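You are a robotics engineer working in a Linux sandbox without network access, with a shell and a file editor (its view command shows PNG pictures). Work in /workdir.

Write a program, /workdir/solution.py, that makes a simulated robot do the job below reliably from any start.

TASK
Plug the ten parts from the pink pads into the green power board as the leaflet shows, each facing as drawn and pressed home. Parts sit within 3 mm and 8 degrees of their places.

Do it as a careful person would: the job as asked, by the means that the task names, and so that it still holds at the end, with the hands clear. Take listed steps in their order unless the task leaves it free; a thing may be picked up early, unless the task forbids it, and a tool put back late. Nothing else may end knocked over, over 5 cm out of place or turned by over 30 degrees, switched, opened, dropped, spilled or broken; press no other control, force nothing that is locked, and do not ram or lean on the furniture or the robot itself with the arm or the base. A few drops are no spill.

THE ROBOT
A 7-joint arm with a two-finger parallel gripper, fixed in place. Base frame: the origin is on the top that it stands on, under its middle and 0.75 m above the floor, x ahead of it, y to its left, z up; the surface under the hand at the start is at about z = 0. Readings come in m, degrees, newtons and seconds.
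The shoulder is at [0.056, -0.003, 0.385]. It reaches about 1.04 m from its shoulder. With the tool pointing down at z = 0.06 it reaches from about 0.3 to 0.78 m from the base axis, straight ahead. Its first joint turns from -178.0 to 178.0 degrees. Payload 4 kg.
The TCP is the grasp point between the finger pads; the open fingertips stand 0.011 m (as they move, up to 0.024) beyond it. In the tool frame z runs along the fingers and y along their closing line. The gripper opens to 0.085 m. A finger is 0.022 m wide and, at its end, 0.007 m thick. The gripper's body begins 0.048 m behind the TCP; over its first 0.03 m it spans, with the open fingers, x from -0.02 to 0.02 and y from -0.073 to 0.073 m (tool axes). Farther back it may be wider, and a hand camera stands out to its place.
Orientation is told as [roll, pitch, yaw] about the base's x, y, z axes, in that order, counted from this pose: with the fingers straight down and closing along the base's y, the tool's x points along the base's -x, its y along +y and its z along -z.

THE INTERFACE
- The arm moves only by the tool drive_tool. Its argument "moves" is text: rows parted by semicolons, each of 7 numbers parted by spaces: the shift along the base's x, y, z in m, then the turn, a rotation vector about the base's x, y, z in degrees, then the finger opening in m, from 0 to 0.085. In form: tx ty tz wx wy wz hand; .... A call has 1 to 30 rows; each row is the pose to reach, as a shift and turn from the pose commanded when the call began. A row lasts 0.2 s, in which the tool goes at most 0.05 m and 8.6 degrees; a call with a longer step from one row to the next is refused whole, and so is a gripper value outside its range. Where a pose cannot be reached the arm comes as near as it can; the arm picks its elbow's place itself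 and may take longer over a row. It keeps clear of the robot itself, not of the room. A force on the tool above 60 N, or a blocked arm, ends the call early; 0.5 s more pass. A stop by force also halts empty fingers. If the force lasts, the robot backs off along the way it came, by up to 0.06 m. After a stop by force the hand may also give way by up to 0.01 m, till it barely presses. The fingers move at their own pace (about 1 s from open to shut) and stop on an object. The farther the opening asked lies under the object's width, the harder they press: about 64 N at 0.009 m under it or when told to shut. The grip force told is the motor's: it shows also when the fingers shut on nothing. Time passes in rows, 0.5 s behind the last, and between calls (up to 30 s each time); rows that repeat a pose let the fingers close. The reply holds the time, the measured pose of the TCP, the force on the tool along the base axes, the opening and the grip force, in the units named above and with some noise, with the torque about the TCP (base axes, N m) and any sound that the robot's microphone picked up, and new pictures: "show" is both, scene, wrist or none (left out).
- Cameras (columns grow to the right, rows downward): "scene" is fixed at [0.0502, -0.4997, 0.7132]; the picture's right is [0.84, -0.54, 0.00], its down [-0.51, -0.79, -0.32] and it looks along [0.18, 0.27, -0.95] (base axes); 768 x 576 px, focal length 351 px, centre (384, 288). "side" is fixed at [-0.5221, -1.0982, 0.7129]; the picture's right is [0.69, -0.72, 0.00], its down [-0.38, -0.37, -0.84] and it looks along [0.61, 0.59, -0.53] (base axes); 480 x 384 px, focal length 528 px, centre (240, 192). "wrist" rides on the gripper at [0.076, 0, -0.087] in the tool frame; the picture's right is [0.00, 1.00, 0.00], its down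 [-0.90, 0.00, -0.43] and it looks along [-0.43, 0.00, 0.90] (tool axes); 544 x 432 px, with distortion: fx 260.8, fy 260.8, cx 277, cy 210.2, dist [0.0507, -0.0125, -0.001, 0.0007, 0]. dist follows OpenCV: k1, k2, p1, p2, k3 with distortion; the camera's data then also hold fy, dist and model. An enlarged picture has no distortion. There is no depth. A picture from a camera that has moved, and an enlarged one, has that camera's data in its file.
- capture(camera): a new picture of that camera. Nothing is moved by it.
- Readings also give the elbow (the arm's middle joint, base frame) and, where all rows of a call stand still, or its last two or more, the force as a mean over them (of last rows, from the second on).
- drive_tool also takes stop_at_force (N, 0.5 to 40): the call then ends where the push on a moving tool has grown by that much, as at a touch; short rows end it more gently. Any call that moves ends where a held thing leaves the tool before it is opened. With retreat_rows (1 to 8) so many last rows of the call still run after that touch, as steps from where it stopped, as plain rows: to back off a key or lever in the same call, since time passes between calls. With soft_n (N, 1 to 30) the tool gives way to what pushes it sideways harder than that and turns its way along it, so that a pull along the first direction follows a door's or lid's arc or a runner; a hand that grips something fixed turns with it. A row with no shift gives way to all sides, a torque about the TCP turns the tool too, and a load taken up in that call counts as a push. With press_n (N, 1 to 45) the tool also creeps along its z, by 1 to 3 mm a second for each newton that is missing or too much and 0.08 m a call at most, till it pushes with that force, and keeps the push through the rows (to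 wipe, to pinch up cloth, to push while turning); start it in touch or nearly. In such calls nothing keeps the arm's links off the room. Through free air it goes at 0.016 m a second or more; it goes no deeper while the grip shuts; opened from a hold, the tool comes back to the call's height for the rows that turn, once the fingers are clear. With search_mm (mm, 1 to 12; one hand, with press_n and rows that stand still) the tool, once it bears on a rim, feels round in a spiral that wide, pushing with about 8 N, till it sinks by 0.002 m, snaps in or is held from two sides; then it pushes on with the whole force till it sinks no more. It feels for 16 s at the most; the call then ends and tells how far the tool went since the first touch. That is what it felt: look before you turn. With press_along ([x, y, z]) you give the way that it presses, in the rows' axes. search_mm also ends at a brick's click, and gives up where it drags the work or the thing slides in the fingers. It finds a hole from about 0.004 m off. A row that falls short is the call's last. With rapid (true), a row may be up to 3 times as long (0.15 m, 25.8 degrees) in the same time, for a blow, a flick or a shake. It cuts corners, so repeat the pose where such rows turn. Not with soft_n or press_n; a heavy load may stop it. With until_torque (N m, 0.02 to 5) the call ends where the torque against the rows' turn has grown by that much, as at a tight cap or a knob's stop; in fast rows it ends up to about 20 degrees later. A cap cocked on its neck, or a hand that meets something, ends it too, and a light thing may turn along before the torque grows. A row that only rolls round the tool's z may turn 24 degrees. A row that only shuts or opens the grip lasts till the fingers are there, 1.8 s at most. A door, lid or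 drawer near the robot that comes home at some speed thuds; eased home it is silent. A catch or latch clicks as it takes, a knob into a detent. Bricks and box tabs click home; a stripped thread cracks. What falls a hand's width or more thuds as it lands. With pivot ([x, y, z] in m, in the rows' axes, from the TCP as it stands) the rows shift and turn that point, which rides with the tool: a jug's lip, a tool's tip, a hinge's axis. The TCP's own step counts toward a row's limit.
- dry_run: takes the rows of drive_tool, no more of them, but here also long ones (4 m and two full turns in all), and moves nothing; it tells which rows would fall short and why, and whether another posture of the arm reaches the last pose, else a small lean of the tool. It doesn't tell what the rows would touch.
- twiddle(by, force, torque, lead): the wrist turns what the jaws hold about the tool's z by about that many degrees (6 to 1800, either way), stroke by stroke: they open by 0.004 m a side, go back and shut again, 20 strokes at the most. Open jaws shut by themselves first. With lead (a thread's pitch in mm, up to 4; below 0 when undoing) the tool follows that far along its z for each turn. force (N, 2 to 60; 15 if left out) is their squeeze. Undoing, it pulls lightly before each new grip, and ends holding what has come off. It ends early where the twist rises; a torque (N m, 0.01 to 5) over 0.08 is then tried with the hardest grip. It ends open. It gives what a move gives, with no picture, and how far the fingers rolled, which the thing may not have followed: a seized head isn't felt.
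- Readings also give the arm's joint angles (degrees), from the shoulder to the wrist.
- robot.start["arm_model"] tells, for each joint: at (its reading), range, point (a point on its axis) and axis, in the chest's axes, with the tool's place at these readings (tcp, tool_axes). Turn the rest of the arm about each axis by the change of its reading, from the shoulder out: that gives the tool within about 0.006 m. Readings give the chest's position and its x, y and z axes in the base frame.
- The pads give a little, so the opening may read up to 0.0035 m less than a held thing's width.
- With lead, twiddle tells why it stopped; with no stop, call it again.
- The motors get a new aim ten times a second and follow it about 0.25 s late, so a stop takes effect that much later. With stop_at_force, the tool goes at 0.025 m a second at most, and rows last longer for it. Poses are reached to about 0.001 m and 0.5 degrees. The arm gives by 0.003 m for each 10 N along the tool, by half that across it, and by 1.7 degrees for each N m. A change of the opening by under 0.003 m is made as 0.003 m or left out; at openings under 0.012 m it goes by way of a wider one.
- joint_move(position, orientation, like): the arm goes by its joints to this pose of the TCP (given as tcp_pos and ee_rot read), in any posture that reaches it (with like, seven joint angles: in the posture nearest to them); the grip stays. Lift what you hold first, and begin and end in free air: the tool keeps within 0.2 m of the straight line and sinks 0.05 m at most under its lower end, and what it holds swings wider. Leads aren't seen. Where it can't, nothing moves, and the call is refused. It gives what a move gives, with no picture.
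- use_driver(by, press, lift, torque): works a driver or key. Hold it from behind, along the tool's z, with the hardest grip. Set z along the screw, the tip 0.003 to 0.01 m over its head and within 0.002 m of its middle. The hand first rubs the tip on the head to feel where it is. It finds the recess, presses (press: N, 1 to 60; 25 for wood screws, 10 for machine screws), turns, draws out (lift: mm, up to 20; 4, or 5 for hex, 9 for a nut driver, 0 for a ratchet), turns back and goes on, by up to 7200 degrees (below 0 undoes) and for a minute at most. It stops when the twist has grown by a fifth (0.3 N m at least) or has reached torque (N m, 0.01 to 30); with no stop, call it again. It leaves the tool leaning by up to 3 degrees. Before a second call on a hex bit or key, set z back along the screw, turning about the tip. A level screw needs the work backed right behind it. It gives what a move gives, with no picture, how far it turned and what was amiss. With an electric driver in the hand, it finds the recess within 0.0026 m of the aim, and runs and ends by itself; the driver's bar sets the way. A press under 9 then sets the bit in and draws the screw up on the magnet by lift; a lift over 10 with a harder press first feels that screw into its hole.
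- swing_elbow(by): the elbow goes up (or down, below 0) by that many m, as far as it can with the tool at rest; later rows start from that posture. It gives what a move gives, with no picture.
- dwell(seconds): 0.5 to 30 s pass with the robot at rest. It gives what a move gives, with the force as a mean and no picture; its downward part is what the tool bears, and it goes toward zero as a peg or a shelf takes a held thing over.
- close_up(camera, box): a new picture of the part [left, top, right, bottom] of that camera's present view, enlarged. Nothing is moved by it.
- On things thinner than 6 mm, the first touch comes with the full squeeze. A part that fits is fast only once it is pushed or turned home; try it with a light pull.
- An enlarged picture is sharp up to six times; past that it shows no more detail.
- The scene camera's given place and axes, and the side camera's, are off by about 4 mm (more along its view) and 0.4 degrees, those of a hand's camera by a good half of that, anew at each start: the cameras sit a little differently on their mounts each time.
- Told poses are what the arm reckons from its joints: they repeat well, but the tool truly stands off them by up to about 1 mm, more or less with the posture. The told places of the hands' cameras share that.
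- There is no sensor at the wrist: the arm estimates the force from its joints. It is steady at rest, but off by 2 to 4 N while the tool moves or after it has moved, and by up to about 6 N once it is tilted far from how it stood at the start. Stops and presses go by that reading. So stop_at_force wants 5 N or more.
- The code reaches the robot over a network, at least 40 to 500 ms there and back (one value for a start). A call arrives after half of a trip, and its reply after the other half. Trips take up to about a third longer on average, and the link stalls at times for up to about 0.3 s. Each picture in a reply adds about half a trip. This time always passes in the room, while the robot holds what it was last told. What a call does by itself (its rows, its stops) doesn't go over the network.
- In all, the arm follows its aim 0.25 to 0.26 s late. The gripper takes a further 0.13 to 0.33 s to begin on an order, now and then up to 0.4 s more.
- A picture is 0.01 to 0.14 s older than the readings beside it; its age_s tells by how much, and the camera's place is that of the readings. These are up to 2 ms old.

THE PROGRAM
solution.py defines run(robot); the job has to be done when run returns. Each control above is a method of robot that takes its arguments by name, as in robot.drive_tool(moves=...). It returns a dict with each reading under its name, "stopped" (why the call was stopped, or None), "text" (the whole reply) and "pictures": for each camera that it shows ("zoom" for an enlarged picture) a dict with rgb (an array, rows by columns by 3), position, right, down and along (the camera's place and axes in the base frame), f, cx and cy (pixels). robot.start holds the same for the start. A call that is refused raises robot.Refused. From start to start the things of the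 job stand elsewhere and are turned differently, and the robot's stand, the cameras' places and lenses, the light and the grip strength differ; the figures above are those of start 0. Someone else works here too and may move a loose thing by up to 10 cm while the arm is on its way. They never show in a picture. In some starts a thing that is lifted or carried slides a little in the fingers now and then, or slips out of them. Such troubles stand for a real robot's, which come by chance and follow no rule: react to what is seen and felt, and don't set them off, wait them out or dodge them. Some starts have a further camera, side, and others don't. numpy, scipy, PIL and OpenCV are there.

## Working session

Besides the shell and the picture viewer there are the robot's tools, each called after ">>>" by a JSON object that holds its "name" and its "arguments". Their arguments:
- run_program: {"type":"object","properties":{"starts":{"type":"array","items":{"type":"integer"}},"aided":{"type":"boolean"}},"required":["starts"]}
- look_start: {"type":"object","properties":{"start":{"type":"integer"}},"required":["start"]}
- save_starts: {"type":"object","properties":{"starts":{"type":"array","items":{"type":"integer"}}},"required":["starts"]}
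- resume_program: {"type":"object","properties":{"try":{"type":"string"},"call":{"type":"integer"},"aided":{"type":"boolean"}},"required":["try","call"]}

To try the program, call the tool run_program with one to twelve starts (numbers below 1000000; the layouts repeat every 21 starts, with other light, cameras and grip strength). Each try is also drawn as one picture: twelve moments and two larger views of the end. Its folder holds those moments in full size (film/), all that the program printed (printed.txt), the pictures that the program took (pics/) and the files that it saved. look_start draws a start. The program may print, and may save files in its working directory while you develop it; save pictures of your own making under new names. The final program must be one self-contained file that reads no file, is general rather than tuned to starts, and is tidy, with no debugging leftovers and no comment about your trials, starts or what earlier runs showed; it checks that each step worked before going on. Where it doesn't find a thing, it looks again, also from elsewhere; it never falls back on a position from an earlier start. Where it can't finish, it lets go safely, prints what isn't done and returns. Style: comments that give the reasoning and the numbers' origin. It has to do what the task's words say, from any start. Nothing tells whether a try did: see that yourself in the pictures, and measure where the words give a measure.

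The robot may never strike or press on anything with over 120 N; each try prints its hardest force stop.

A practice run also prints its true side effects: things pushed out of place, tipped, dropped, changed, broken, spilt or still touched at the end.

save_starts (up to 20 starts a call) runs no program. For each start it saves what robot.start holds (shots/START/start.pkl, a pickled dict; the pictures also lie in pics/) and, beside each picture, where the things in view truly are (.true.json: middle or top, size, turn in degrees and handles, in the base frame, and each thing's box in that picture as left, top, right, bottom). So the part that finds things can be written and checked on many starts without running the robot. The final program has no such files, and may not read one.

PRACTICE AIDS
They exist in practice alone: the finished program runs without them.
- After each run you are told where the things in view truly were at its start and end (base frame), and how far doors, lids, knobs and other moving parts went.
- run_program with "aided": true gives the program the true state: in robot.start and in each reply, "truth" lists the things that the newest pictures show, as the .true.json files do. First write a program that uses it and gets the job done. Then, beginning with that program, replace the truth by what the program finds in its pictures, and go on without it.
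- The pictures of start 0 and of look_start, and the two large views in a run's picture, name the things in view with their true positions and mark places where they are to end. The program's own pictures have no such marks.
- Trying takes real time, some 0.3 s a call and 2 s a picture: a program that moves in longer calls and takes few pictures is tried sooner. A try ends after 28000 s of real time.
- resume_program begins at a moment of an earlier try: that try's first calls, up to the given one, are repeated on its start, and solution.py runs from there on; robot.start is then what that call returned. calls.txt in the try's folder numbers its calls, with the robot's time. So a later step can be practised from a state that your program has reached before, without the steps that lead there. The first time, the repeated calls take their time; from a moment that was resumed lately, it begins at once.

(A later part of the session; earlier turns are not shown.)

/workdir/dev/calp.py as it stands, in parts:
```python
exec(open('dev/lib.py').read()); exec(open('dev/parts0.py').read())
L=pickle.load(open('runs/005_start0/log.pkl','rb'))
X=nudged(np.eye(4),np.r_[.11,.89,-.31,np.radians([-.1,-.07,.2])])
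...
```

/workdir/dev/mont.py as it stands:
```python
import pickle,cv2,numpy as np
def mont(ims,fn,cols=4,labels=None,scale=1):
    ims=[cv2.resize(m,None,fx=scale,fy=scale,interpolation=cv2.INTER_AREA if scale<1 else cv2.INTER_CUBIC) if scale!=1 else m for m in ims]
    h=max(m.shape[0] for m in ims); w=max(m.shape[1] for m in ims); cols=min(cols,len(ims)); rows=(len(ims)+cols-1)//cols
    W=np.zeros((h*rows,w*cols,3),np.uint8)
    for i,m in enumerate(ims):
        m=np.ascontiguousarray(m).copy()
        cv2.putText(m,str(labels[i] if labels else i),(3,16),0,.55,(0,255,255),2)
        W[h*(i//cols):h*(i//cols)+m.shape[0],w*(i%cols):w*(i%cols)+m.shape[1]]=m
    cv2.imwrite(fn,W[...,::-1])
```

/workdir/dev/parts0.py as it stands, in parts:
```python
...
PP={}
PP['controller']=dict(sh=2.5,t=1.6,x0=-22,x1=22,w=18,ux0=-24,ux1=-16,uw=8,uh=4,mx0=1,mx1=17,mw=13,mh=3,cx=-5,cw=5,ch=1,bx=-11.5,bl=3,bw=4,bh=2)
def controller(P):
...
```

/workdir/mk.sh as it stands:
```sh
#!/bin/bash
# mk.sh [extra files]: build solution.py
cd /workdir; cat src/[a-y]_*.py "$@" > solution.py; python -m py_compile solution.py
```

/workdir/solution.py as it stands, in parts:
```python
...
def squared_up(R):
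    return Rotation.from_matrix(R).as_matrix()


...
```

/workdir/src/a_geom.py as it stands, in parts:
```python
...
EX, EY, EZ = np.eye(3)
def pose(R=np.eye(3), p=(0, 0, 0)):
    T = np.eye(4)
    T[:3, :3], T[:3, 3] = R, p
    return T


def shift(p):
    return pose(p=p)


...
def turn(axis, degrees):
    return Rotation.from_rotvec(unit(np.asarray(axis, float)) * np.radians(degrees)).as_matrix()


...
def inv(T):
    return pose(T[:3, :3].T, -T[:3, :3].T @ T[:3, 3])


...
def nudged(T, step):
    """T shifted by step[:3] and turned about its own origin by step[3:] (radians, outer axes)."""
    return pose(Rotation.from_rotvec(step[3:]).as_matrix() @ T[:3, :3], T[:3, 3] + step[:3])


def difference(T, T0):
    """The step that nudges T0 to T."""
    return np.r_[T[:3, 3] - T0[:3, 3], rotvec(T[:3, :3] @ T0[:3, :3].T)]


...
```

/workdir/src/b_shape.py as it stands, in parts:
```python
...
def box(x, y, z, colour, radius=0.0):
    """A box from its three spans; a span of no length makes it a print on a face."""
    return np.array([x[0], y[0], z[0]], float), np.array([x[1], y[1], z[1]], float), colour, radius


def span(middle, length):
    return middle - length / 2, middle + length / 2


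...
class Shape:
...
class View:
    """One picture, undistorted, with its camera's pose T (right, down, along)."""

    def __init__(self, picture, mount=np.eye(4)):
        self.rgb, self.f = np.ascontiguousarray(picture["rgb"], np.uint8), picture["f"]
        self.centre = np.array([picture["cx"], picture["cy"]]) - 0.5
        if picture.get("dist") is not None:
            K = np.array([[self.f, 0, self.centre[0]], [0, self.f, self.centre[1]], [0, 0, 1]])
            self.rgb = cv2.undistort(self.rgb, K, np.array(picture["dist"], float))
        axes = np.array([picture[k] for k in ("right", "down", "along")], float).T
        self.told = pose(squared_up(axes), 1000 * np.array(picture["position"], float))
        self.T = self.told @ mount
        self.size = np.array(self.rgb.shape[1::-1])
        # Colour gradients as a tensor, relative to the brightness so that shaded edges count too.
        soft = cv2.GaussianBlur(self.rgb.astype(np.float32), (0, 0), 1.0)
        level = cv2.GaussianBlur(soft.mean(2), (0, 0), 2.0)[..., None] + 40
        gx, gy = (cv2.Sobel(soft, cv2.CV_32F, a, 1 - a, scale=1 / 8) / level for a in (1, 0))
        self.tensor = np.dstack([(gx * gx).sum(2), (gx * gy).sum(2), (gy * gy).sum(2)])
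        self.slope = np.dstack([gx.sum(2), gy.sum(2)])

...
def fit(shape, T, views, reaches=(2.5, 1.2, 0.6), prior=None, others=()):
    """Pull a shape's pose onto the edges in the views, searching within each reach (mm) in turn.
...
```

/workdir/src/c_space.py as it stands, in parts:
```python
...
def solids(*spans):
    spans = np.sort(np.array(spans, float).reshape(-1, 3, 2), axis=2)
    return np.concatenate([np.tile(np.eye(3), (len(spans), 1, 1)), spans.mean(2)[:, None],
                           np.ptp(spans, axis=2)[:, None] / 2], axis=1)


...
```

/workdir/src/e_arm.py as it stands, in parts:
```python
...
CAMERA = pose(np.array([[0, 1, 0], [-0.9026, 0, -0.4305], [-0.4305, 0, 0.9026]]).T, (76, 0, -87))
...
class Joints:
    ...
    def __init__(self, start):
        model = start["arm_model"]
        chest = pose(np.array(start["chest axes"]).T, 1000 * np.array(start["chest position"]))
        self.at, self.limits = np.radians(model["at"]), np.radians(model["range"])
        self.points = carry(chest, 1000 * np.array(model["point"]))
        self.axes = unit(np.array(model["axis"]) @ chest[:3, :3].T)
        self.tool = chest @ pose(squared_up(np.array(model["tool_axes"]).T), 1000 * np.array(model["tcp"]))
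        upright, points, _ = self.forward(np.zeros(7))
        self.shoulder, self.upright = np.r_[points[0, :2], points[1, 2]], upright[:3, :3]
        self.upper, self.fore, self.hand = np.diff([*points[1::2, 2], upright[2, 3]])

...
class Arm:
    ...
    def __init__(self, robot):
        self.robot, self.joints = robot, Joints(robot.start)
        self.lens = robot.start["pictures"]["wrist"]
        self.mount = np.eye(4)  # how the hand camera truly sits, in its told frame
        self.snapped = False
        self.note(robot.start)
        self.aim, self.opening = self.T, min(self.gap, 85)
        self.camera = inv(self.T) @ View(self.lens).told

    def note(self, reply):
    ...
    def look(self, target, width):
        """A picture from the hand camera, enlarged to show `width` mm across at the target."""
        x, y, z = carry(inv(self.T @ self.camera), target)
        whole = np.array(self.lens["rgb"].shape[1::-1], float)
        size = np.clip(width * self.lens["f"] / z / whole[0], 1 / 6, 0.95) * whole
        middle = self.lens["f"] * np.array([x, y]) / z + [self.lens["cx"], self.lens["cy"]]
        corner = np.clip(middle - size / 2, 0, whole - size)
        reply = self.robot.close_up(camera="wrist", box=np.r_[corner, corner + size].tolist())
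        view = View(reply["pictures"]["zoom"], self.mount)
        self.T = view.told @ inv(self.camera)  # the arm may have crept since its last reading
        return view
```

```bash
cd /workdir; python - <<'E'
exec(open('dev/lib.py').read())
ims=[]
for s in (1,3):
    L,tr,sc=pickle.load(open(f'runs/012_start{s}/log.pkl','rb'))
    for l in L[:14]:
        v=View(l['z']); c=inv(l['T0'])@v.told; d=difference(c,CAMERA)
        print(s,l['tag'][0][:8],d*[1,1,1,57,57,57],'world',l['T0'][:3,:3]@d[:3],np.degrees(l['q']).round(),l['z']['age_s'])
L,tr,sc=pickle.load(open(f'runs/012_start1/log.pkl','rb'))
mont([l['z']['rgb'] for l in L],'pics/m1.png',6,None,.55)
E
```

```text
1 board [ 0.18  1.21 -0.31 -0.06  0.02 -0.08] world [-0.93  0.59  0.63] [  -3.   51.    9.   94.   22.   62. -123.] 0.049
1 board [ 0.06  0.56 -0.96 -0.01  0.09  0.01] world [-0.13  0.16  1.09] [ -55.   46.    3.   87.  -16.   66. -109.] 0.037
1 board [-0.37 -0.31 -0.85  0.04  0.18  0.01] world [-0.32 -0.43  0.82] [ -58.   24.    2.  131.  -47.   19. -133.] 0.041
1 board [-0.56  0.87 -0.18 -0.1  -0.08  0.01] world [-0.77  0.34  0.63] [-44.  54.   1.  71.  -3.  84. -40.] 0.052
1 pad [ 0.43  0.74 -0.58 -0.09  0.06  0.01] world [-0.48  0.14  0.91] [ -35.   36.    3.  114.   -1.   58. -106.] 0.038
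1 pad [-0.17  0.93 -0.45 -0.11 -0.06 -0.12] world [-0.59  0.4   0.76] [  23.   47.    2.  118.   17.   58. -119.] 0.042
1 pad [-0.2   1.   -0.46 -0.02  0.02 -0.12] world [-0.9   0.45  0.49] [ -14.   53.    1.   84.   43.   56. -102.] 0.036
1 pad [ 0.15 -0.1  -0.97  0.    0.13  0.01] world [-0.4 -0.1  0.9] [ -53.   42.    1.   85.  -18.   45. -115.] 0.05
1 controll [-0.22  0.93 -0.83 -0.1   0.05 -0.01] world [-0.43  0.38  1.12] [-21.  39.   1. 134. -12.  28. -82.] 0.031
1 controll [-1.05 -0.98 -0.39  0.12 -0.01 -0.09] world [-1.05 -0.21  1.03] [-11.  41.  -8. 133.  28.  36.  34.] 0.025
1 display  [-0.57 -0.83 -0.07  0.15 -0.09 -0.07] world [-0.94 -0.01  0.36] [-22.  39.   0. 125.  18.  32.  63.] 0.045
1 display  [-1.15 -0.1  -0.43 -0.07 -0.09  0.03] world [-0.8   0.41  0.85] [-48.  44.   0. 118. -16.  45.  28.] 0.051
1 driver m [-1.66  0.12 -0.39  0.03 -0.01  0.08] world [-1.4  -0.24  0.95] [-47.  40.   1. 134.   5.  35.  39.] 0.048
1 driver m [ 0.22  0.21 -0.72 -0.05  0.14  0.03] world [-0.26 -0.09  0.73] [-56.  38.  11. 140. -38.  28. -72.] 0.039
3 board [-0.48 -0.55 -1.05  0.13  0.11 -0.01] world [-0.13 -0.81  0.98] [-102.   41.    3.   93.  -20.   57.  -91.] 0.074
3 board [ 0.71  0.67 -0.51 -0.02  0.    0.08] world [-0.57 -0.39  0.85] [-60.  44.   3.  98.  25.  56. -70.] 0.077
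3 board [-0.67 -0.47 -0.48  0.02 -0.02 -0.11] world [-0.47 -0.53  0.63] [ -73.   26.   24.  126.  -39.   18. -141.] 0.072
3 board [ 0.69 -0.16  0.02 -0.    0.07  0.06] world [-0.33 -0.38  0.51] [ -20.   57.   24.  115.   41.   39. -151.] 0.083
3 pad [ 0.82 -0.64 -0.48 -0.08  0.03  0.08] world [-0.36 -0.64  0.88] [ -17.   43.   25.  123.    9.   47. -147.] 0.066
3 pad [-0.16 -0.43 -0.92  0.05  0.03  0.04] world [-0.36 -0.79  0.55] [ -95.   46.    4.   96.   -5.   71. -134.] 0.081
3 pad [-0.74 -0.62 -0.94  0.13 -0.03  0.06] world [-0.3  -0.71  1.1 ] [ -96.   45.    4.   79.  -17.   45. -131.] 0.092
3 pad [ 0.66  0.6  -0.59 -0.03 -0.01  0.08] world [-0.39 -0.2   0.98] [-64.  56.   3.  71.  34.  62. -69.] 0.092
3 controll [ 0.34  0.01 -0.9   0.02  0.03  0.08] world [-0.14 -0.48  0.82] [-65.  40.   0. 129.   0.  33. -80.] 0.09
3 controll [-0.47  0.08 -1.37  0.09  0.08  0.05] world [-0.14 -0.57  1.33] [-106.   39.   -1.  136.  -39.   25.  -92.] 0.091
3 display  [-0.06 -0.47 -0.91  0.    0.04  0.1 ] world [-0.09 -0.66  0.78] [-86.  40.   2. 122. -24.  33. -69.] 0.085
3 display  [-0.2   1.11 -1.02 -0.02  0.06  0.12] world [-0.74 -0.31  1.29] [-64.  47.   1. 109.   8.  52. -29.] 0.093
3 driver m [ 0.29 -0.25 -1.01 -0.    0.04  0.05] world [-0.29 -0.63  0.83] [-82.  39.   8. 131. -13.  33. -74.] 0.079
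3 driver m [-0.86  0.35 -0.69 -0.11 -0.07  0.15] world [-0.59 -0.55  0.83] [-78.  41.  -8. 132.  31.  38.  38.] 0.091
```

View /workdir/pics/m1.png

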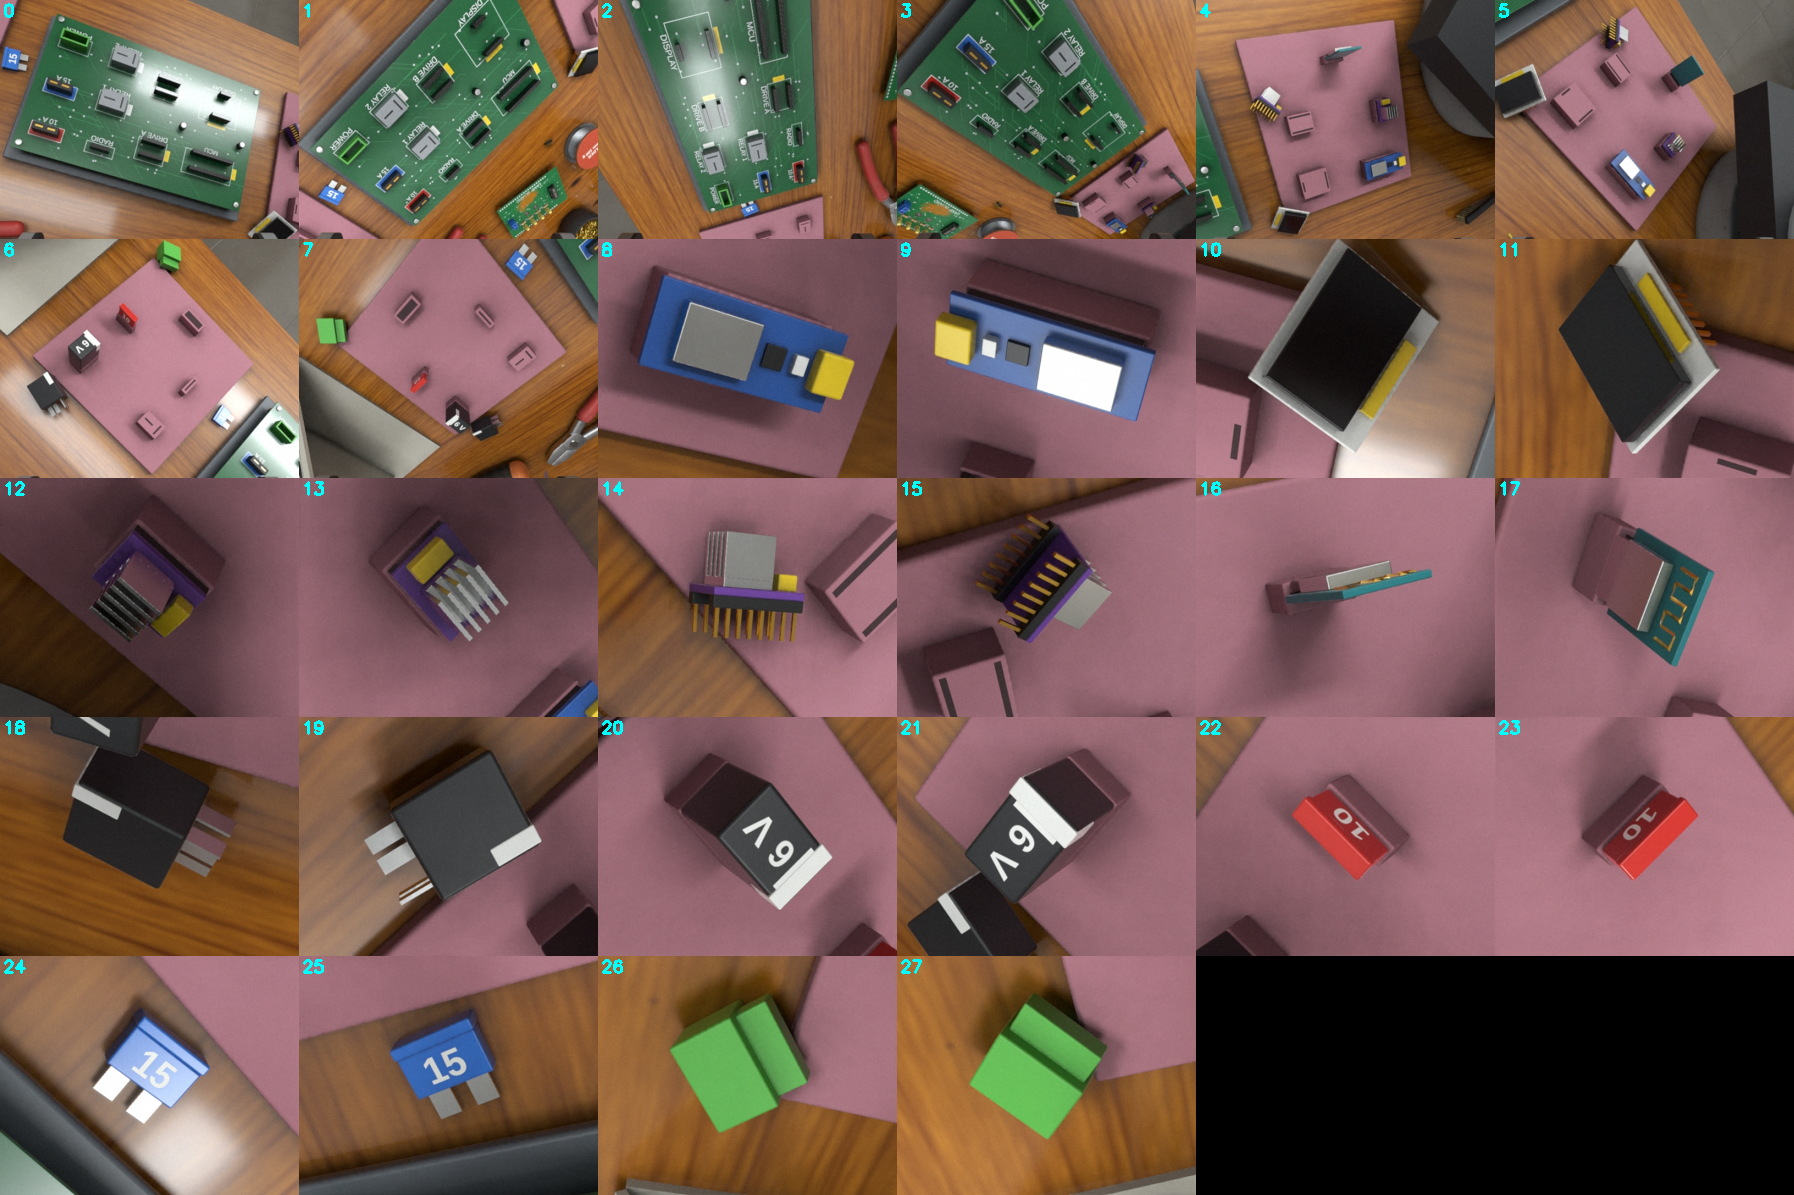

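```bash
cd /workdir; cat > src/d_models.py <<'E'
# ----------------------------------------------------------------------------
# The things of the job. All sizes are measured from enlarged pictures.
# ----------------------------------------------------------------------------

PITCH = 2.54  # of the pin headers
PCB_TOP, PAD_TOP, SEAT_TOP = 22.0, 6.0, 17.0  # above the bench


def pin_row(count, y):
    return [box(span(0, count * PITCH), span(y, 2.5), (0, 2.5), "black", 0.1)] + [
        box(span((i - (count - 1) / 2) * PITCH, 0.64), span(y, 0.64), (-6, 0), "gold") for i in range(count)]


class Kind:
    """A kind of part, in the axes that it has on the board and from the face that meets its socket.

    holds are the blocks that the fingers may close on, each with its axis and a cost; crown is where
    a finger presses it home; tells are the colours by which it is first noticed.
    """

    def __init__(self, name, boxes, holds, crown, tells, reversible=False):
        self.name, self.shape, self.crown, self.tells = name, Shape(boxes), np.array(crown, float), tells
        self.holds = [(axis, np.array(block, float), cost) for axis, block, cost in holds]
        self.turns = [np.eye(4), pose(turn(EZ, 180))][:1 + reversible]
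        self.plug_length = -self.shape.lo[:, 2].min()
        self.radius = np.linalg.norm(self.shape.size) / 2
        # For clearances, all the pins count as one block.
        lo, hi = self.shape.lo[self.shape.solid], self.shape.hi[self.shape.solid]
        pins = hi[:, 2] <= 0
        self.solids = solids(*np.dstack([lo[~pins], hi[~pins]]), np.c_[lo[pins].min(0), hi[pins].max(0)])


CONTROLLER = Kind("controller", pin_row(15, 7.62) + pin_row(15, -7.62) + [
    box((-22, 22), (-9, 9), (2.5, 4.1), "navy", 0.2),
    box((-23.7, -15.4), (-4.5, 4.5), (4.1, 8.1), "yellow", 0.6),
    box((-13.5, -10.5), (-2, 2), (4.1, 6.1), "white", 0.1),
    box((-8.5, -3.5), (-2.5, 2.5), (4.1, 5.1), "black", 0.1),
    box((-0.6, 16.4), (-6, 6), (4.1, 7.0), "metal", 0.2)],
    holds=[(1, ((-10, 10), (-9, 9), (0, 4.1)), 0), (0, ((-23.7, 22), (-4, 4), (2.5, 4.1)), 1.5)],
    crown=(1, 0, 7), tells=("navy", "yellow"))

DISPLAY = Kind("display", pin_row(7, 11.5) + pin_row(4, -11.5) + [
    box((-17, 17), (-14, 14), (2.5, 4.1), "white", 0.2),
    box((-15.5, 15.5), (-12, 8), (4.1, 8.0), "black", 0.3),
    box((-9, 9), (9, 12.8), (4.1, 5.3), "yellow", 0.2)],
    holds=[(0, ((-17, 17), (-5, 5), (2.5, 4.1)), 0), (1, ((-5, 5), (-14, 14), (2.5, 4.1)), 0.5)],
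    crown=(0, 0, 8), tells=("black", "white", "yellow"))

DRIVER = Kind("driver", pin_row(8, 6.35) + pin_row(8, -6.35) + [
    box((-10.2, 10.2), (-7.8, 7.8), (2.5, 4.1), "purple", 0.2),
    box((-9.9, -5.4), (-4.5, 4.5), (4.1, 7.6), "yellow", 0.4)] + [
    box((-3.5, 7.5), span(2.57 * i, 1.05), (4.1, 14.9), "metal") for i in range(-2, 3)],
    holds=[(1, ((-3.5, 7.5), (-5.7, 5.7), (4.1, 14.9)), 0), (0, ((-3.5, 7.5), (-5.7, 5.7), (4.1, 14.9)), 0.3),
           (0, ((-10.2, 10.2), (-7.8, 7.8), (0, 4.1)), 0.3), (1, ((-8, 8), (-7.8, 7.8), (0, 4.1)), 0.5)],
    crown=(2, 0, 14.9), tells=("purple", "yellow"))

RADIO = Kind("radio", pin_row(6, 0) + [
    box((-10, 10), (0.4, 2.0), (2.5, 32.5), "teal", 0.2),
    box((-7.9, 7.9), (-2.7, 0.4), (7.6, 22.5), "metal", 0.2)],
    holds=[(1, ((-7.9, 7.9), (-2.7, 2.0), (7.6, 22.5)), 0), (0, ((-10, 10), (0.4, 2.0), (8, 28)), 1)],
    crown=(0, 1.2, 32.5), tells=("teal",))

RELAY = Kind("relay", [
    box((-11, 11), (-7.5, 7.5), (0, 24), "black", 0.7),
    box((-11.2, -6.4), (-7.6, 7.6), (13.7, 24.2), "white", 0.3),
    box((-6.4, -5.2), (-5.5, 5.5), (24, 24), "white")] + [
    box(span(-7, 0.8), span(y, 4), (-8, 0), "metal") for y in (-2.8, 2.8)] + [
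    box(span(x, 4), span(0, 0.8), (-8, 0), "metal") for x in (1, 6)],
    holds=[(1, ((-8, 8), (-7.6, 7.6), (3, 21)), 0), (0, ((-11.2, 11), (-5, 5), (3, 21)), 0),
           (2, ((-7, 7), (-2, 2), (-8, 24.2)), 3)],
    crown=(0, 0, 24.2), tells=("black", "white"))


def fuse(colour):
    return Kind(f"{colour} fuse", [
        box((-9.25, 9.25), (-1.95, 1.95), (0, 10), colour, 0.4),
        box((-9.55, 9.55), (-2.6, 2.6), (10, 12.5), colour, 0.4)] + [
        box(span(x, 5.3), span(0, 0.8), (-6.3, 0), "metal") for x in (-4.65, 4.65)],
        holds=[(1, ((-7, 7), (-2.6, 2.6), (3, 12.5)), 0), (0, ((-9.55, 9.55), (-2, 2), (3, 12.5)), 0.2),
               (2, ((-7, 7), (-0.4, 0.4), (-6.3, 12.5)), 3)],
        crown=(0, 0, 12.5), tells=(colour,), reversible=True)


BLUE_FUSE, RED_FUSE = fuse("blue"), fuse("red")

PLUG = Kind("terminal plug", [
    box((-10.5, 10.5), (-6.5, 6.5), (0, 15), "green", 0.6),
    box((-9.5, 9.5), (-3, 3), (-7, 0), "green", 0.3)] + [
    box(span(x, 3.2), (-6.5, -6.5), span(6, 3.2), "black") for x in (-7.5, -2.5, 2.5, 7.5)],
    holds=[(0, ((-10.5, 10.5), (-5, 5), (2, 14)), 0), (1, ((-8, 8), (-6.5, 6.5), (2, 14)), 0),
           (2, ((-7, 7), (-3, 3), (-7, 15)), 1)],
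    crown=(0, 0, 15), tells=("green",))


class Socket:
    """A place on the board, in the board's axes: x to the reader's right, y away, z up from the PCB."""

    def __init__(self, label, kind, x, y, outline, boxes):
        self.label, self.kind = label, kind
        self.home = shift((x, y, max(hi[2] for _, hi, _, _ in boxes)))
        (w, h), line = np.subtract(outline, (0.2, 0.35)), 0.7
        boxes = boxes + [box(span(0, w + line), span(0, h + line), (0, 0), "white"),
                         box(span(0, w - line), span(0, h - line), (0, 0), "board")]
        self.boxes = [(lo + (x, y, 0), hi + (x, y, 0), *rest) for lo, hi, *rest in boxes]


def headers(*rows):
    return [box(span(0, count * PITCH + 0.9), span(y, 3.25), (0, 8.5), "black", 0.1) for count, y in rows]


RELAY_BASE = [box(span(0, 22.2), span(0, 15.1), (0, 9), "grey", 0.5),
              box(span(-7, 1.5), span(0, 11), (9, 9), "black"), box(span(3.5, 10), span(0, 1.5), (9, 9), "black")]
FUSE_HOLDER = [box(span(0, 20), span(0, 6.2), (0, 9), "black", 0.3)] + [
    box(span(x, 6.9), span(0, 1.85), (9, 9), "yellow") for x in (-4.6, 4.6)]
WELL = [b for s in (1, -1) for b in (box(span(0, 19.5), span(4.05 * s, 1.6), (0, 9), "green", 0.1),
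                                     box(span(10.55 * s, 1.6), span(0, 9.7), (0, 9), "green", 0.1))]

# In the leaflet's order. The parts' axes are chosen so that each faces as drawn when they match the
# board's: yellow and white ends to the left, the display's yellow strip away from the reader, the
# radio's shield and the plug's wire holes towards the reader.
SOCKETS = [Socket("MCU", CONTROLLER, -62, 30, (48, 23), headers((15, 7.62), (15, -7.62))),
           Socket("DISPLAY", DISPLAY, -62, -28, (38, 32), headers((7, 11.5), (4, -11.5))),
           Socket("DRIVE A", DRIVER, -8, 32, (26, 21), headers((8, 6.35), (8, -6.35))),
           Socket("DRIVE B", DRIVER, -8, -28, (26, 21), headers((8, 6.35), (8, -6.35))),
           Socket("RADIO", RADIO, 34, 44, (24, 10), headers((6, 0))),
           Socket("RELAY 1", RELAY, 34, 2, (26, 19), RELAY_BASE),
           Socket("RELAY 2", RELAY, 34, -40, (26, 19), RELAY_BASE),
           Socket("15 A", BLUE_FUSE, 78, 4, (26, 12), FUSE_HOLDER),
           Socket("10 A", RED_FUSE, 78, 42, (26, 12), FUSE_HOLDER),
           Socket("POWER", PLUG, 78, -40, (26, 15), WELL)]

BOARD = Shape([box(span(0, 200), span(0, 124), (-1.6, 0), "board")]
              + [b for socket in SOCKETS for b in socket.boxes], pitch=2.0)


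E
cat > dev/t7.py <<'E'
exec(open('dev/lib.py').read())
for s in (1,3):
    L,tr,sc=pickle.load(open(f'runs/012_start{s}/log.pkl','rb'))
    b=[x for x in tr if x['name']=='power board'][0]; T=pose(turn(EZ,b['yaw']),np.r_[np.array(b['centre'][:2])*1e3,22])
    G=[]
    for l in L[:4]:
        v=View(l['z']); Tk,q,H=fit(BOARD,T,[v],(6,4,2.5,1.2,.6)); G.append((inv(v.T)@Tk,v.told,l['T0']@CAMERA,H)); print(round(q,2),difference(Tk,T)*[1,1,1,57,57,57],np.sqrt(np.diag(np.linalg.inv(H)))*[1,1,1,57,57,57])
    for m in (1,2):
        def res(x):
            X=nudged(np.eye(4),x[:6]); B=nudged(T,x[6:])
            return np.r_[np.ravel([difference(g[m]@X@g[0],B)/([.4]*3+[.002]*3) for g in G]),x[:6]/([2.5]*3+[.004]*3)]
        o=least_squares(res,np.zeros(12)); print('AB'[m-1],'mount',o.x[:6]*[1,1,1,57.3,57.3,57.3],'board',o.x[6:]*[1,1,1,57.3,57.3,57.3],'cost',o.cost)
        print(o.fun[:-6].reshape(-1,6)*([.4]*3+[.002*57.3]*3))
E
python dev/t7.py
```

```text
0.56 [-1.96 -0.12  2.06  0.12  0.07 -0.19] [0.02 0.02 0.05 0.03 0.04 0.02]
0.6 [-2.97 -0.08  1.29  0.11  0.08 -0.12] [0.02 0.02 0.05 0.04 0.04 0.02]
0.54 [-3.19  1.74  1.27  0.51 -0.03 -0.05] [0.03 0.02 0.07 0.05 0.05 0.01]
0.6 [-1.36 -0.34  0.97  0.08  0.2  -0.13] [0.02 0.03 0.05 0.04 0.03 0.01]
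A mount [ 0.73  0.4   0.82 -0.1  -0.02 -0.14] board [-2.02  0.83  1.13  0.21  0.01 -0.05] cost 3.5726341610807215
[[-0.19  0.02  0.02  0.02 -0.   -0.03]
 [ 0.18 -0.2  -0.04 -0.17 -0.07 -0.  ]
 [-0.03  0.17  0.02  0.15 -0.02  0.07]
 [ 0.04  0.02  0.01  0.    0.09 -0.04]]
B mount [ 1.    0.79  0.96 -0.09 -0.05 -0.13] board [-0.95  0.59  0.41  0.14 -0.1  -0.09] cost 2.7528994157366315
[[-0.   -0.07 -0.14  0.03 -0.01 -0.03]
 [-0.03 -0.01 -0.24 -0.12 -0.04 -0.  ]
 [ 0.02  0.09  0.4   0.1  -0.02  0.07]
 [ 0.01 -0.01 -0.02 -0.01  0.07 -0.03]]
0.57 [ 0.09 -1.28  0.28  0.   -0.03 -0.13] [0.03 0.02 0.05 0.03 0.04 0.02]
0.56 [-1.54  0.23  0.08  0.03  0.18 -0.3 ] [0.03 0.02 0.07 0.04 0.04 0.02]
0.5 [-0.65 -2.33  1.05  0.04 -0.66  0.04] [0.01 0.03 0.06 0.04 0.05 0.01]
0.55 [-0.8  -0.59 -0.94  0.14 -0.2  -0.32] [0.03 0.02 0.06 0.03 0.03 0.02]
A mount [ 0.64 -1.19 -0.73 -0.02 -0.23 -0.15] board [-1.29 -1.2   0.32 -0.06 -0.17 -0.12] cost 10.817474170724882
[[ 0.    0.04 -0.25 -0.19  0.24 -0.03]
 [-0.24  0.03 -0.13  0.03  0.1  -0.12]
 [ 0.11  0.14  0.56  0.07 -0.22  0.12]
 [ 0.13 -0.22 -0.18  0.09 -0.12  0.03]]
B mount [ 0.73 -0.96 -0.94 -0.01 -0.24 -0.15] board [-0.61 -0.48 -0.17 -0.02 -0.23 -0.12] cost 9.15941190492423
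[[ 0.11  0.38 -0.14 -0.16  0.16 -0.04]
 [-0.21 -0.2  -0.24  0.01  0.13 -0.04]
 [-0.08  0.03  0.66  0.06 -0.2   0.02]
 [ 0.17 -0.22 -0.28  0.1  -0.09  0.07]]
```

```bash
cd /workdir; python - <<'E'
s=open('src/e_arm.py').read()
s=s.replace('''        view = View(reply["pictures"]["zoom"], self.mount)
        self.T = view.told @ inv(self.camera)  # the arm may have crept since its last reading
        return view''','''        # The camera's place is taken from the tool's, so that what it sees is right for the fingers.
        return View(reply["pictures"]["zoom"], self.T @ self.camera)''')
s=s.replace('''        self.camera = inv(self.T) @ View(self.lens).told
''','')
s=s.replace("        self.mount = np.eye(4)  # how the hand camera truly sits, in its told frame\n","        self.camera = CAMERA\n")
open('src/e_arm.py','w').write(s)
s=open('src/b_shape.py').read()
s=s.replace("def __init__(self, picture, mount=np.eye(4)):","def __init__(self, picture, T=None):")
s=s.replace('''        self.told = pose(squared_up(axes), 1000 * np.array(picture["position"], float))
        self.T = self.told @ mount
''','''        self.T = pose(squared_up(axes), 1000 * np.array(picture["position"], float)) if T is None else T
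''')
open('src/b_shape.py','w').write(s)
exec(open('dev/lib.py').read())
L=pickle.load(open('runs/005_start0/log.pkl','rb'))
for l in L[:12]: print(l['tcp'],l['z']['position'],l['z']['along'])
E
./mk.sh dev/col1.py
```

```text
[0.0368, -0.4251, 0.1697] [-0.04 -0.42  0.26] [ 0.43  0.   -0.9 ]
[0.0368, -0.4251, 0.1697] [-0.04 -0.42  0.26] [ 0.43  0.   -0.9 ]
[0.0368, -0.4251, 0.1697] [-0.04 -0.42  0.26] [ 0.43  0.   -0.9 ]
[0.0368, -0.4251, 0.1697] [-0.04 -0.42  0.26] [ 0.43  0.   -0.9 ]
[0.0256, -0.4355, 0.1698] [ 0.03 -0.36  0.26] [ 0.   -0.42 -0.91]
[0.0256, -0.4355, 0.1698] [ 0.03 -0.36  0.26] [ 0.   -0.42 -0.91]
[0.0256, -0.4355, 0.1698] [ 0.03 -0.36  0.26] [ 0.   -0.42 -0.91]
[0.0256, -0.4355, 0.1698] [ 0.03 -0.36  0.26] [ 0.   -0.42 -0.91]
[0.016, -0.4251, 0.1695] [ 0.09 -0.42  0.26] [-0.42  0.   -0.91]
[0.016, -0.4251, 0.1695] [ 0.09 -0.42  0.26] [-0.42  0.   -0.91]
[0.016, -0.4251, 0.1695] [ 0.09 -0.42  0.26] [-0.42  0.   -0.91]
[0.016, -0.4251, 0.1695] [ 0.09 -0.42  0.26] [-0.42  0.   -0.91]
```

>>> {"name": "run_program", "arguments": {"starts": [2,4,7,8,16,17], "aided": true}}

```text
start 2: the program ran to its end; ended at 112 s after 67 calls; force stops 0; side effects: none; picture: runs/013_start2/film.png
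truly, at the start (base frame, m): power board middle [0.042, -0.427, 0.016], turned -92.0 degrees; controller module middle [0.097, -0.186, 0.018], turned -92.0 degrees; display module middle [0.09, -0.26, 0.018], turned -2.0 degrees; driver module middle [0.043, -0.175, 0.022], turned -2.0 degrees; driver module middle [0.034, -0.259, 0.022], turned -92.0 degrees; radio module middle [-0.013, -0.215, 0.03], turned -92.0 degrees; relay middle [0.043, -0.567, 0.013], turned 135.0 degrees; relay middle [0.106, -0.689, 0.025], turned -1.0 degrees; red blade fuse middle [0.052, -0.688, 0.02], turned -91.0 degrees; blue blade fuse middle [0.108, -0.579, 0.008], turned -1.0 degrees; terminal plug middle [0.004, -0.733, 0.009], turned 124.0 degrees; relay pad middle [0.057, -0.646, 0.009], turned -91.0 degrees; pin header offcut middle [0.176, -0.361, 0.001], turned -110.0 degrees; module pad middle [0.044, -0.217, 0.011], turned -92.0 degrees; lamp circuit board middle [0.225, -0.42, 0.011], turned -99.0 degrees; pliers middle [0.208, -0.583, 0.008], turned -73.0 degrees
truly, at the end (base frame, m): power board middle [0.042, -0.427, 0.016], turned -92.0 degrees; controller module middle [0.097, -0.186, 0.018], turned -92.0 degrees; display module middle [0.09, -0.26, 0.018], turned -2.0 degrees; driver module middle [0.043, -0.175, 0.022], turned -2.0 degrees; driver module middle [0.034, -0.259, 0.022], turned -92.0 degrees; radio module middle [-0.013, -0.215, 0.03], turned -92.0 degrees; relay middle [0.043, -0.567, 0.013], turned 135.0 degrees; relay middle [0.106, -0.689, 0.025], turned -1.0 degrees; red blade fuse middle [0.052, -0.688, 0.02], turned -91.0 degrees; blue blade fuse middle [0.108, -0.579, 0.008], turned -1.0 degrees; terminal plug middle [0.004,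 -0.733, 0.009], turned 124.0 degrees; pliers middle [0.208, -0.583, 0.008], turned -73.0 degrees; relay pad middle [0.057, -0.646, 0.009], turned -91.0 degrees; pin header offcut middle [0.273, -0.481, 0.001], turned -60.0 degrees; lamp circuit board middle [0.225, -0.42, 0.011], turned -99.0 degrees; pin header offcut middle [0.29, -0.464, 0.001], turned 10.0 degrees
terminal plug no place to look from
terminal plug no place to look from
26 10

start 4: the program ran to its end; ended at 107 s after 63 calls; force stops 0; side effects: none; picture: runs/013_start4/film.png
truly, at the start (base frame, m): power board middle [0.018, -0.434, 0.016], turned -89.0 degrees; controller module middle [0.064, -0.172, 0.018], turned -86.0 degrees; display module middle [0.065, -0.247, 0.018], turned 4.0 degrees; driver module middle [0.009, -0.167, 0.022], turned 4.0 degrees; driver module middle [0.009, -0.251, 0.022], turned -86.0 degrees; radio module middle [-0.042, -0.212, 0.03], turned -86.0 degrees; relay middle [0.126, -0.731, 0.012], turned -29.0 degrees; relay middle [0.093, -0.686, 0.025], turned -1.0 degrees; red blade fuse middle [0.039, -0.684, 0.02], turned -91.0 degrees; blue blade fuse middle [-0.026, -0.71, 0.008], turned 68.0 degrees; terminal plug middle [0.035, -0.616, 0.013], turned -97.0 degrees; relay pad middle [0.044, -0.642, 0.009], turned -91.0 degrees; pliers middle [0.208, -0.583, 0.008], turned -73.0 degrees; lamp circuit board middle [0.225, -0.42, 0.011], turned -99.0 degrees; module pad middle [0.014, -0.208, 0.011], turned -86.0 degrees; solder reel middle [0.215, -0.325, 0.011], turned -90.0 degrees
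truly, at the end (base frame, m): power board middle [0.018, -0.434, 0.016], turned -89.0 degrees; controller module middle [0.064, -0.172, 0.018], turned -86.0 degrees; display module middle [0.065, -0.247, 0.018], turned 4.0 degrees; driver module middle [0.009, -0.167, 0.022], turned 4.0 degrees; driver module middle [0.009, -0.251, 0.022], turned -86.0 degrees; radio module middle [-0.042, -0.212, 0.03], turned -86.0 degrees; relay middle [0.126, -0.731, 0.012], turned -29.0 degrees; relay middle [0.093, -0.686, 0.025], turned -1.0 degrees; red blade fuse middle [0.039, -0.684, 0.02], turned -91.0 degrees; blue blade fuse middle [-0.026, -0.71, 0.008], turned 68.0 degrees; terminal plug middle [0.035, -0.616, 0.013], turned -97.0 degrees; relay pad middle [0.044, -0.642, 0.009], turned -91.0 degrees; pliers middle [0.208, -0.583, 0.008], turned -73.0 degrees; lamp circuit board middle [0.225, -0.42, 0.011], turned -99.0 degrees; pin header offcut middle [0.273, -0.481, 0.001], turned -60.0 degrees; cross screwdriver middle [0.205, -0.79, 0.015], turned -101.0 degrees
truly, parts that move: rover switch turns from -10 (shut) to 10 (open) degrees: -10 at the start, -10 to -10 on the way, -10 at the end
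relay no place to look from
relay no place to look from
26 10

start 7: the program ran to its end; ended at 149 s after 76 calls; force stops 0; side effects: none; picture: runs/013_start7/film.png
truly, at the start (base frame, m): power board middle [0.337, -0.287, 0.016], turned -48.0 degrees; controller module middle [0.197, -0.06, 0.018], turned -45.0 degrees; display module middle [0.249, -0.143, 0.015], turned -138.0 degrees; driver module middle [0.153, -0.092, 0.022], turned 45.0 degrees; driver module middle [0.284, -0.111, 0.014], turned 46.0 degrees; radio module middle [0.144, -0.16, 0.03], turned -45.0 degrees; relay middle [0.534, -0.342, 0.011], turned 94.0 degrees; relay middle [0.553, -0.419, 0.025], turned 45.0 degrees; red blade fuse middle [0.515, -0.457, 0.02], turned -45.0 degrees; blue blade fuse middle [0.612, -0.428, 0.002], turned -57.0 degrees; terminal plug middle [0.424, -0.455, 0.013], turned 164.0 degrees; fume extractor switch middle [0.718, 0.017, 0.149], turned to -10.0 degrees (shut -10.0, open 10.0); soldering iron middle [0.505, 0.066, 0.036], turned 45.0 degrees; brass wool middle [0.509, -0.042, 0.022], slid to -0.0 (shut 0.0, open 0.012); soldering station switch middle [0.458, 0.189, 0.091], turned to -10.0 degrees (shut -10.0, open 10.0); extractor rotor middle [0.681, 0.045, 0.074], turned to 0.0 degrees (shut 0.0, open 360.0)
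truly, at the end (base frame, m): power board middle [0.337, -0.287, 0.016], turned -48.0 degrees; controller module middle [0.197, -0.06, 0.018], turned -45.0 degrees; display module middle [0.249, -0.143, 0.015], turned -138.0 degrees; driver module middle [0.153, -0.092, 0.022], turned 45.0 degrees; driver module middle [0.284, -0.111, 0.014], turned 46.0 degrees; radio module middle [0.144, -0.16, 0.03], turned -45.0 degrees; relay middle [0.534, -0.342, 0.011], turned 94.0 degrees; relay middle [0.553, -0.419, 0.025], turned 45.0 degrees; red blade fuse middle [0.515, -0.457, 0.02], turned -45.0 degrees; blue blade fuse middle [0.612, -0.428, 0.002], turned -57.0 degrees; terminal plug middle [0.424, -0.455, 0.013], turned 164.0 degrees; relay pad middle [0.488, -0.424, 0.009], turned -45.0 degrees; pliers middle [0.559, -0.265, 0.008], turned -28.0 degrees; pin header offcut middle [0.38, -0.13, 0.001], turned -65.0 degrees; lamp circuit board middle [0.456, -0.138, 0.011], turned -54.0 degrees; cross screwdriver middle [0.704, -0.414, 0.015], turned -56.0 degrees
truly, parts that move: fume extractor switch turns from -10 (shut) to 10 (open) degrees: -10 at the start, -10 to -10 on the way, -10 at the end; brass wool slides from 0 (shut) to 12 (open) mm: -0 at the start, -0 to -0 on the way, -0 at the end; soldering station switch turns from -10 (shut) to 10 (open) degrees: -10 at the start, -10 to -10 on the way, -10 at the end; extractor rotor turns from 0 (shut) to 360 (open) degrees: 0 at the start, 0 to 0 on the way, 0 at the end
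blue blade fuse no place to look from
blue blade fuse no place to look from
26 10

start 8: the program ran to its end; ended at 99 s after 67 calls; force stops 0; side effects: none; picture: runs/013_start8/film.png
truly, at the start (base frame, m): power board middle [0.028, -0.424, 0.016], turned -96.0 degrees; controller module middle [0.115, -0.17, 0.018], turned -91.0 degrees; display module middle [0.11, -0.245, 0.018], turned -1.0 degrees; driver module middle [0.061, -0.16, 0.022], turned -1.0 degrees; driver module middle [0.036, -0.265, 0.014], turned -44.0 degrees; radio module middle [0.006, -0.201, 0.03], turned -91.0 degrees; relay middle [0.02, -0.577, 0.014], turned 20.0 degrees; relay middle [0.108, -0.688, 0.025], turned -1.0 degrees; red blade fuse middle [0.054, -0.687, 0.02], turned -91.0 degrees; blue blade fuse middle [0.021, -0.61, 0.008], turned 173.0 degrees; terminal plug middle [0.027, -0.688, 0.013], turned -45.0 degrees; module pad middle [0.063, -0.202, 0.011], turned -91.0 degrees
truly, at the end (base frame, m): power board middle [0.028, -0.424, 0.016], turned -96.0 degrees; controller module middle [0.115, -0.17, 0.018], turned -91.0 degrees; display module middle [0.11, -0.245, 0.018], turned -1.0 degrees; driver module middle [0.061, -0.16, 0.022], turned -1.0 degrees; driver module middle [0.036, -0.265, 0.014], turned -44.0 degrees; radio module middle [0.006, -0.201, 0.03], turned -91.0 degrees; relay middle [0.02, -0.577, 0.014], turned 20.0 degrees; relay middle [0.108, -0.688, 0.025], turned -1.0 degrees; red blade fuse middle [0.054, -0.687, 0.02], turned -91.0 degrees; blue blade fuse middle [0.021, -0.61, 0.008], turned 173.0 degrees; terminal plug middle [0.027, -0.688, 0.013], turned -45.0 degrees; relay pad middle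 [0.059, -0.645, 0.009], turned -91.0 degrees; pliers middle [0.208, -0.583, 0.008], turned -73.0 degrees; cross screwdriver middle [0.205, -0.79, 0.015], turned -101.0 degrees; lamp circuit board middle [0.225, -0.42, 0.011], turned -99.0 degrees; insulating tape middle [0.33, -0.7, 0.01], turned -90.0 degrees
truly, parts that move: brass wool slides from 0 (shut) to 12 (open) mm: -0 at the start, -0 to -0 on the way, -0 at the end
28 10

start 16: the program ran to its end; ended at 106 s after 64 calls; force stops 0; side effects: none; picture: runs/013_start16/film.png
truly, at the start (base frame, m): power board middle [0.032, -0.463, 0.016], turned -7.0 degrees; controller module middle [0.072, -0.202, 0.018], turned -86.0 degrees; display module middle [0.073, -0.277, 0.018], turned 4.0 degrees; driver module middle [0.018, -0.196, 0.022], turned 4.0 degrees; driver module middle [0.017, -0.281, 0.022], turned -86.0 degrees; radio module middle [-0.034, -0.242, 0.03], turned -86.0 degrees; relay middle [0.086, -0.733, 0.011], turned 115.0 degrees; relay middle [0.095, -0.687, 0.025], turned 0.0 degrees; red blade fuse middle [0.041, -0.687, 0.02], turned -90.0 degrees; blue blade fuse middle [0.13, -0.647, 0.006], turned -2.0 degrees; terminal plug middle [0.019, -0.634, 0.013], turned 27.0 degrees; relay pad middle [0.045, -0.645, 0.009], turned -90.0 degrees; pliers middle [0.208, -0.583, 0.008], turned -73.0 degrees; pin header offcut middle [0.176, -0.361, 0.001], turned -110.0 degrees; lamp circuit board middle [0.225, -0.42, 0.011], turned -99.0 degrees; module pad middle [0.023, -0.238, 0.011], turned -86.0 degrees
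truly, at the end (base frame, m): power board middle [0.032, -0.463, 0.016], turned -7.0 degrees; controller module middle [0.072, -0.202, 0.018], turned -86.0 degrees; display module middle [0.073, -0.277, 0.018], turned 4.0 degrees; driver module middle [0.018, -0.196, 0.022], turned 4.0 degrees; driver module middle [0.017, -0.281, 0.022], turned -86.0 degrees; radio module middle [-0.034, -0.242, 0.03], turned -86.0 degrees; relay middle [0.086, -0.733, 0.011], turned 115.0 degrees; relay middle [0.095, -0.687, 0.025], turned 0.0 degrees; red blade fuse middle [0.041, -0.687, 0.02], turned -90.0 degrees; blue blade fuse middle [0.13, -0.647, 0.006], turned -2.0 degrees; terminal plug middle [0.019, -0.634, 0.013], turned 27.0 degrees; relay pad middle [0.045, -0.645, 0.009], turned -90.0 degrees; pliers middle [0.208, -0.583, 0.008], turned -73.0 degrees; cross screwdriver middle [0.205, -0.79, 0.015], turned -101.0 degrees; lamp circuit board middle [0.225, -0.42, 0.011], turned -99.0 degrees; blue wire offcut middle [0.277, -0.683, 0.001]
truly, parts that move: brass wool slides from 0 (shut) to 12 (open) mm: -0 at the start, -0 to -0 on the way, -0 at the end
relay no place to look from
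relay no place to look from
26 10

start 17: the program ran to its end; ended at 111 s after 71 calls; force stops 0; side effects: none; picture: runs/013_start17/film.png
truly, at the start (base frame, m): power board middle [0.043, -0.429, 0.016], turned -94.0 degrees; controller module middle [0.089, -0.182, 0.018], turned -99.0 degrees; display module middle [0.08, -0.288, 0.012], turned 137.0 degrees; driver module middle [0.037, -0.165, 0.022], turned -9.0 degrees; driver module middle [0.018, -0.247, 0.022], turned -99.0 degrees; radio module middle [-0.024, -0.198, 0.03], turned -99.0 degrees; relay middle [0.141, -0.594, 0.008], turned -176.0 degrees; relay middle [0.095, -0.687, 0.025], turned 0.0 degrees; red blade fuse middle [0.041, -0.687, 0.02], turned -90.0 degrees; blue blade fuse middle [-0.022, -0.568, 0.007], turned 102.0 degrees; terminal plug middle [0.138, -0.637, 0.007], turned 26.0 degrees; brass wool middle [0.33, -0.39, 0.022], slid to -0.0 (shut 0.0, open 0.012); soldering iron middle [0.404, -0.31, 0.036], turned 0.0 degrees; lamp circuit board middle [0.225, -0.42, 0.011], turned -99.0 degrees; solder reel middle [0.215, -0.325, 0.011], turned -90.0 degrees; brass tip cleaner middle [0.33, -0.39, 0.015], turned -90.0 degrees
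truly, at the end (base frame, m): power board middle [0.043, -0.429, 0.016], turned -94.0 degrees; controller module middle [0.089, -0.182, 0.018], turned -99.0 degrees; display module middle [0.08, -0.288, 0.012], turned 137.0 degrees; driver module middle [0.037, -0.165, 0.022], turned -9.0 degrees; driver module middle [0.018, -0.247, 0.022], turned -99.0 degrees; radio module middle [-0.024, -0.198, 0.03], turned -99.0 degrees; relay middle [0.141, -0.594, 0.008], turned -176.0 degrees; relay middle [0.095, -0.687, 0.025], turned 0.0 degrees; blue blade fuse middle [-0.022, -0.568, 0.007], turned 102.0 degrees; terminal plug middle [0.138, -0.637, 0.007], turned 26.0 degrees; pliers middle [0.208, -0.583, 0.008], turned -73.0 degrees; relay pad middle [0.045, -0.645, 0.009], turned -90.0 degrees; blue wire offcut middle [0.277, -0.683, 0.001]; cross screwdriver middle [0.205, -0.79, 0.015], turned -101.0 degrees; pin header offcut middle [0.273, -0.481, 0.001], turned -60.0 degrees; lamp circuit board middle [0.225, -0.42, 0.011], turned -99.0 degrees
truly, parts that move: brass wool slides from 0 (shut) to 12 (open) mm: -0 at the start, -0 to -0 on the way, -0 at the end
28 10
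```

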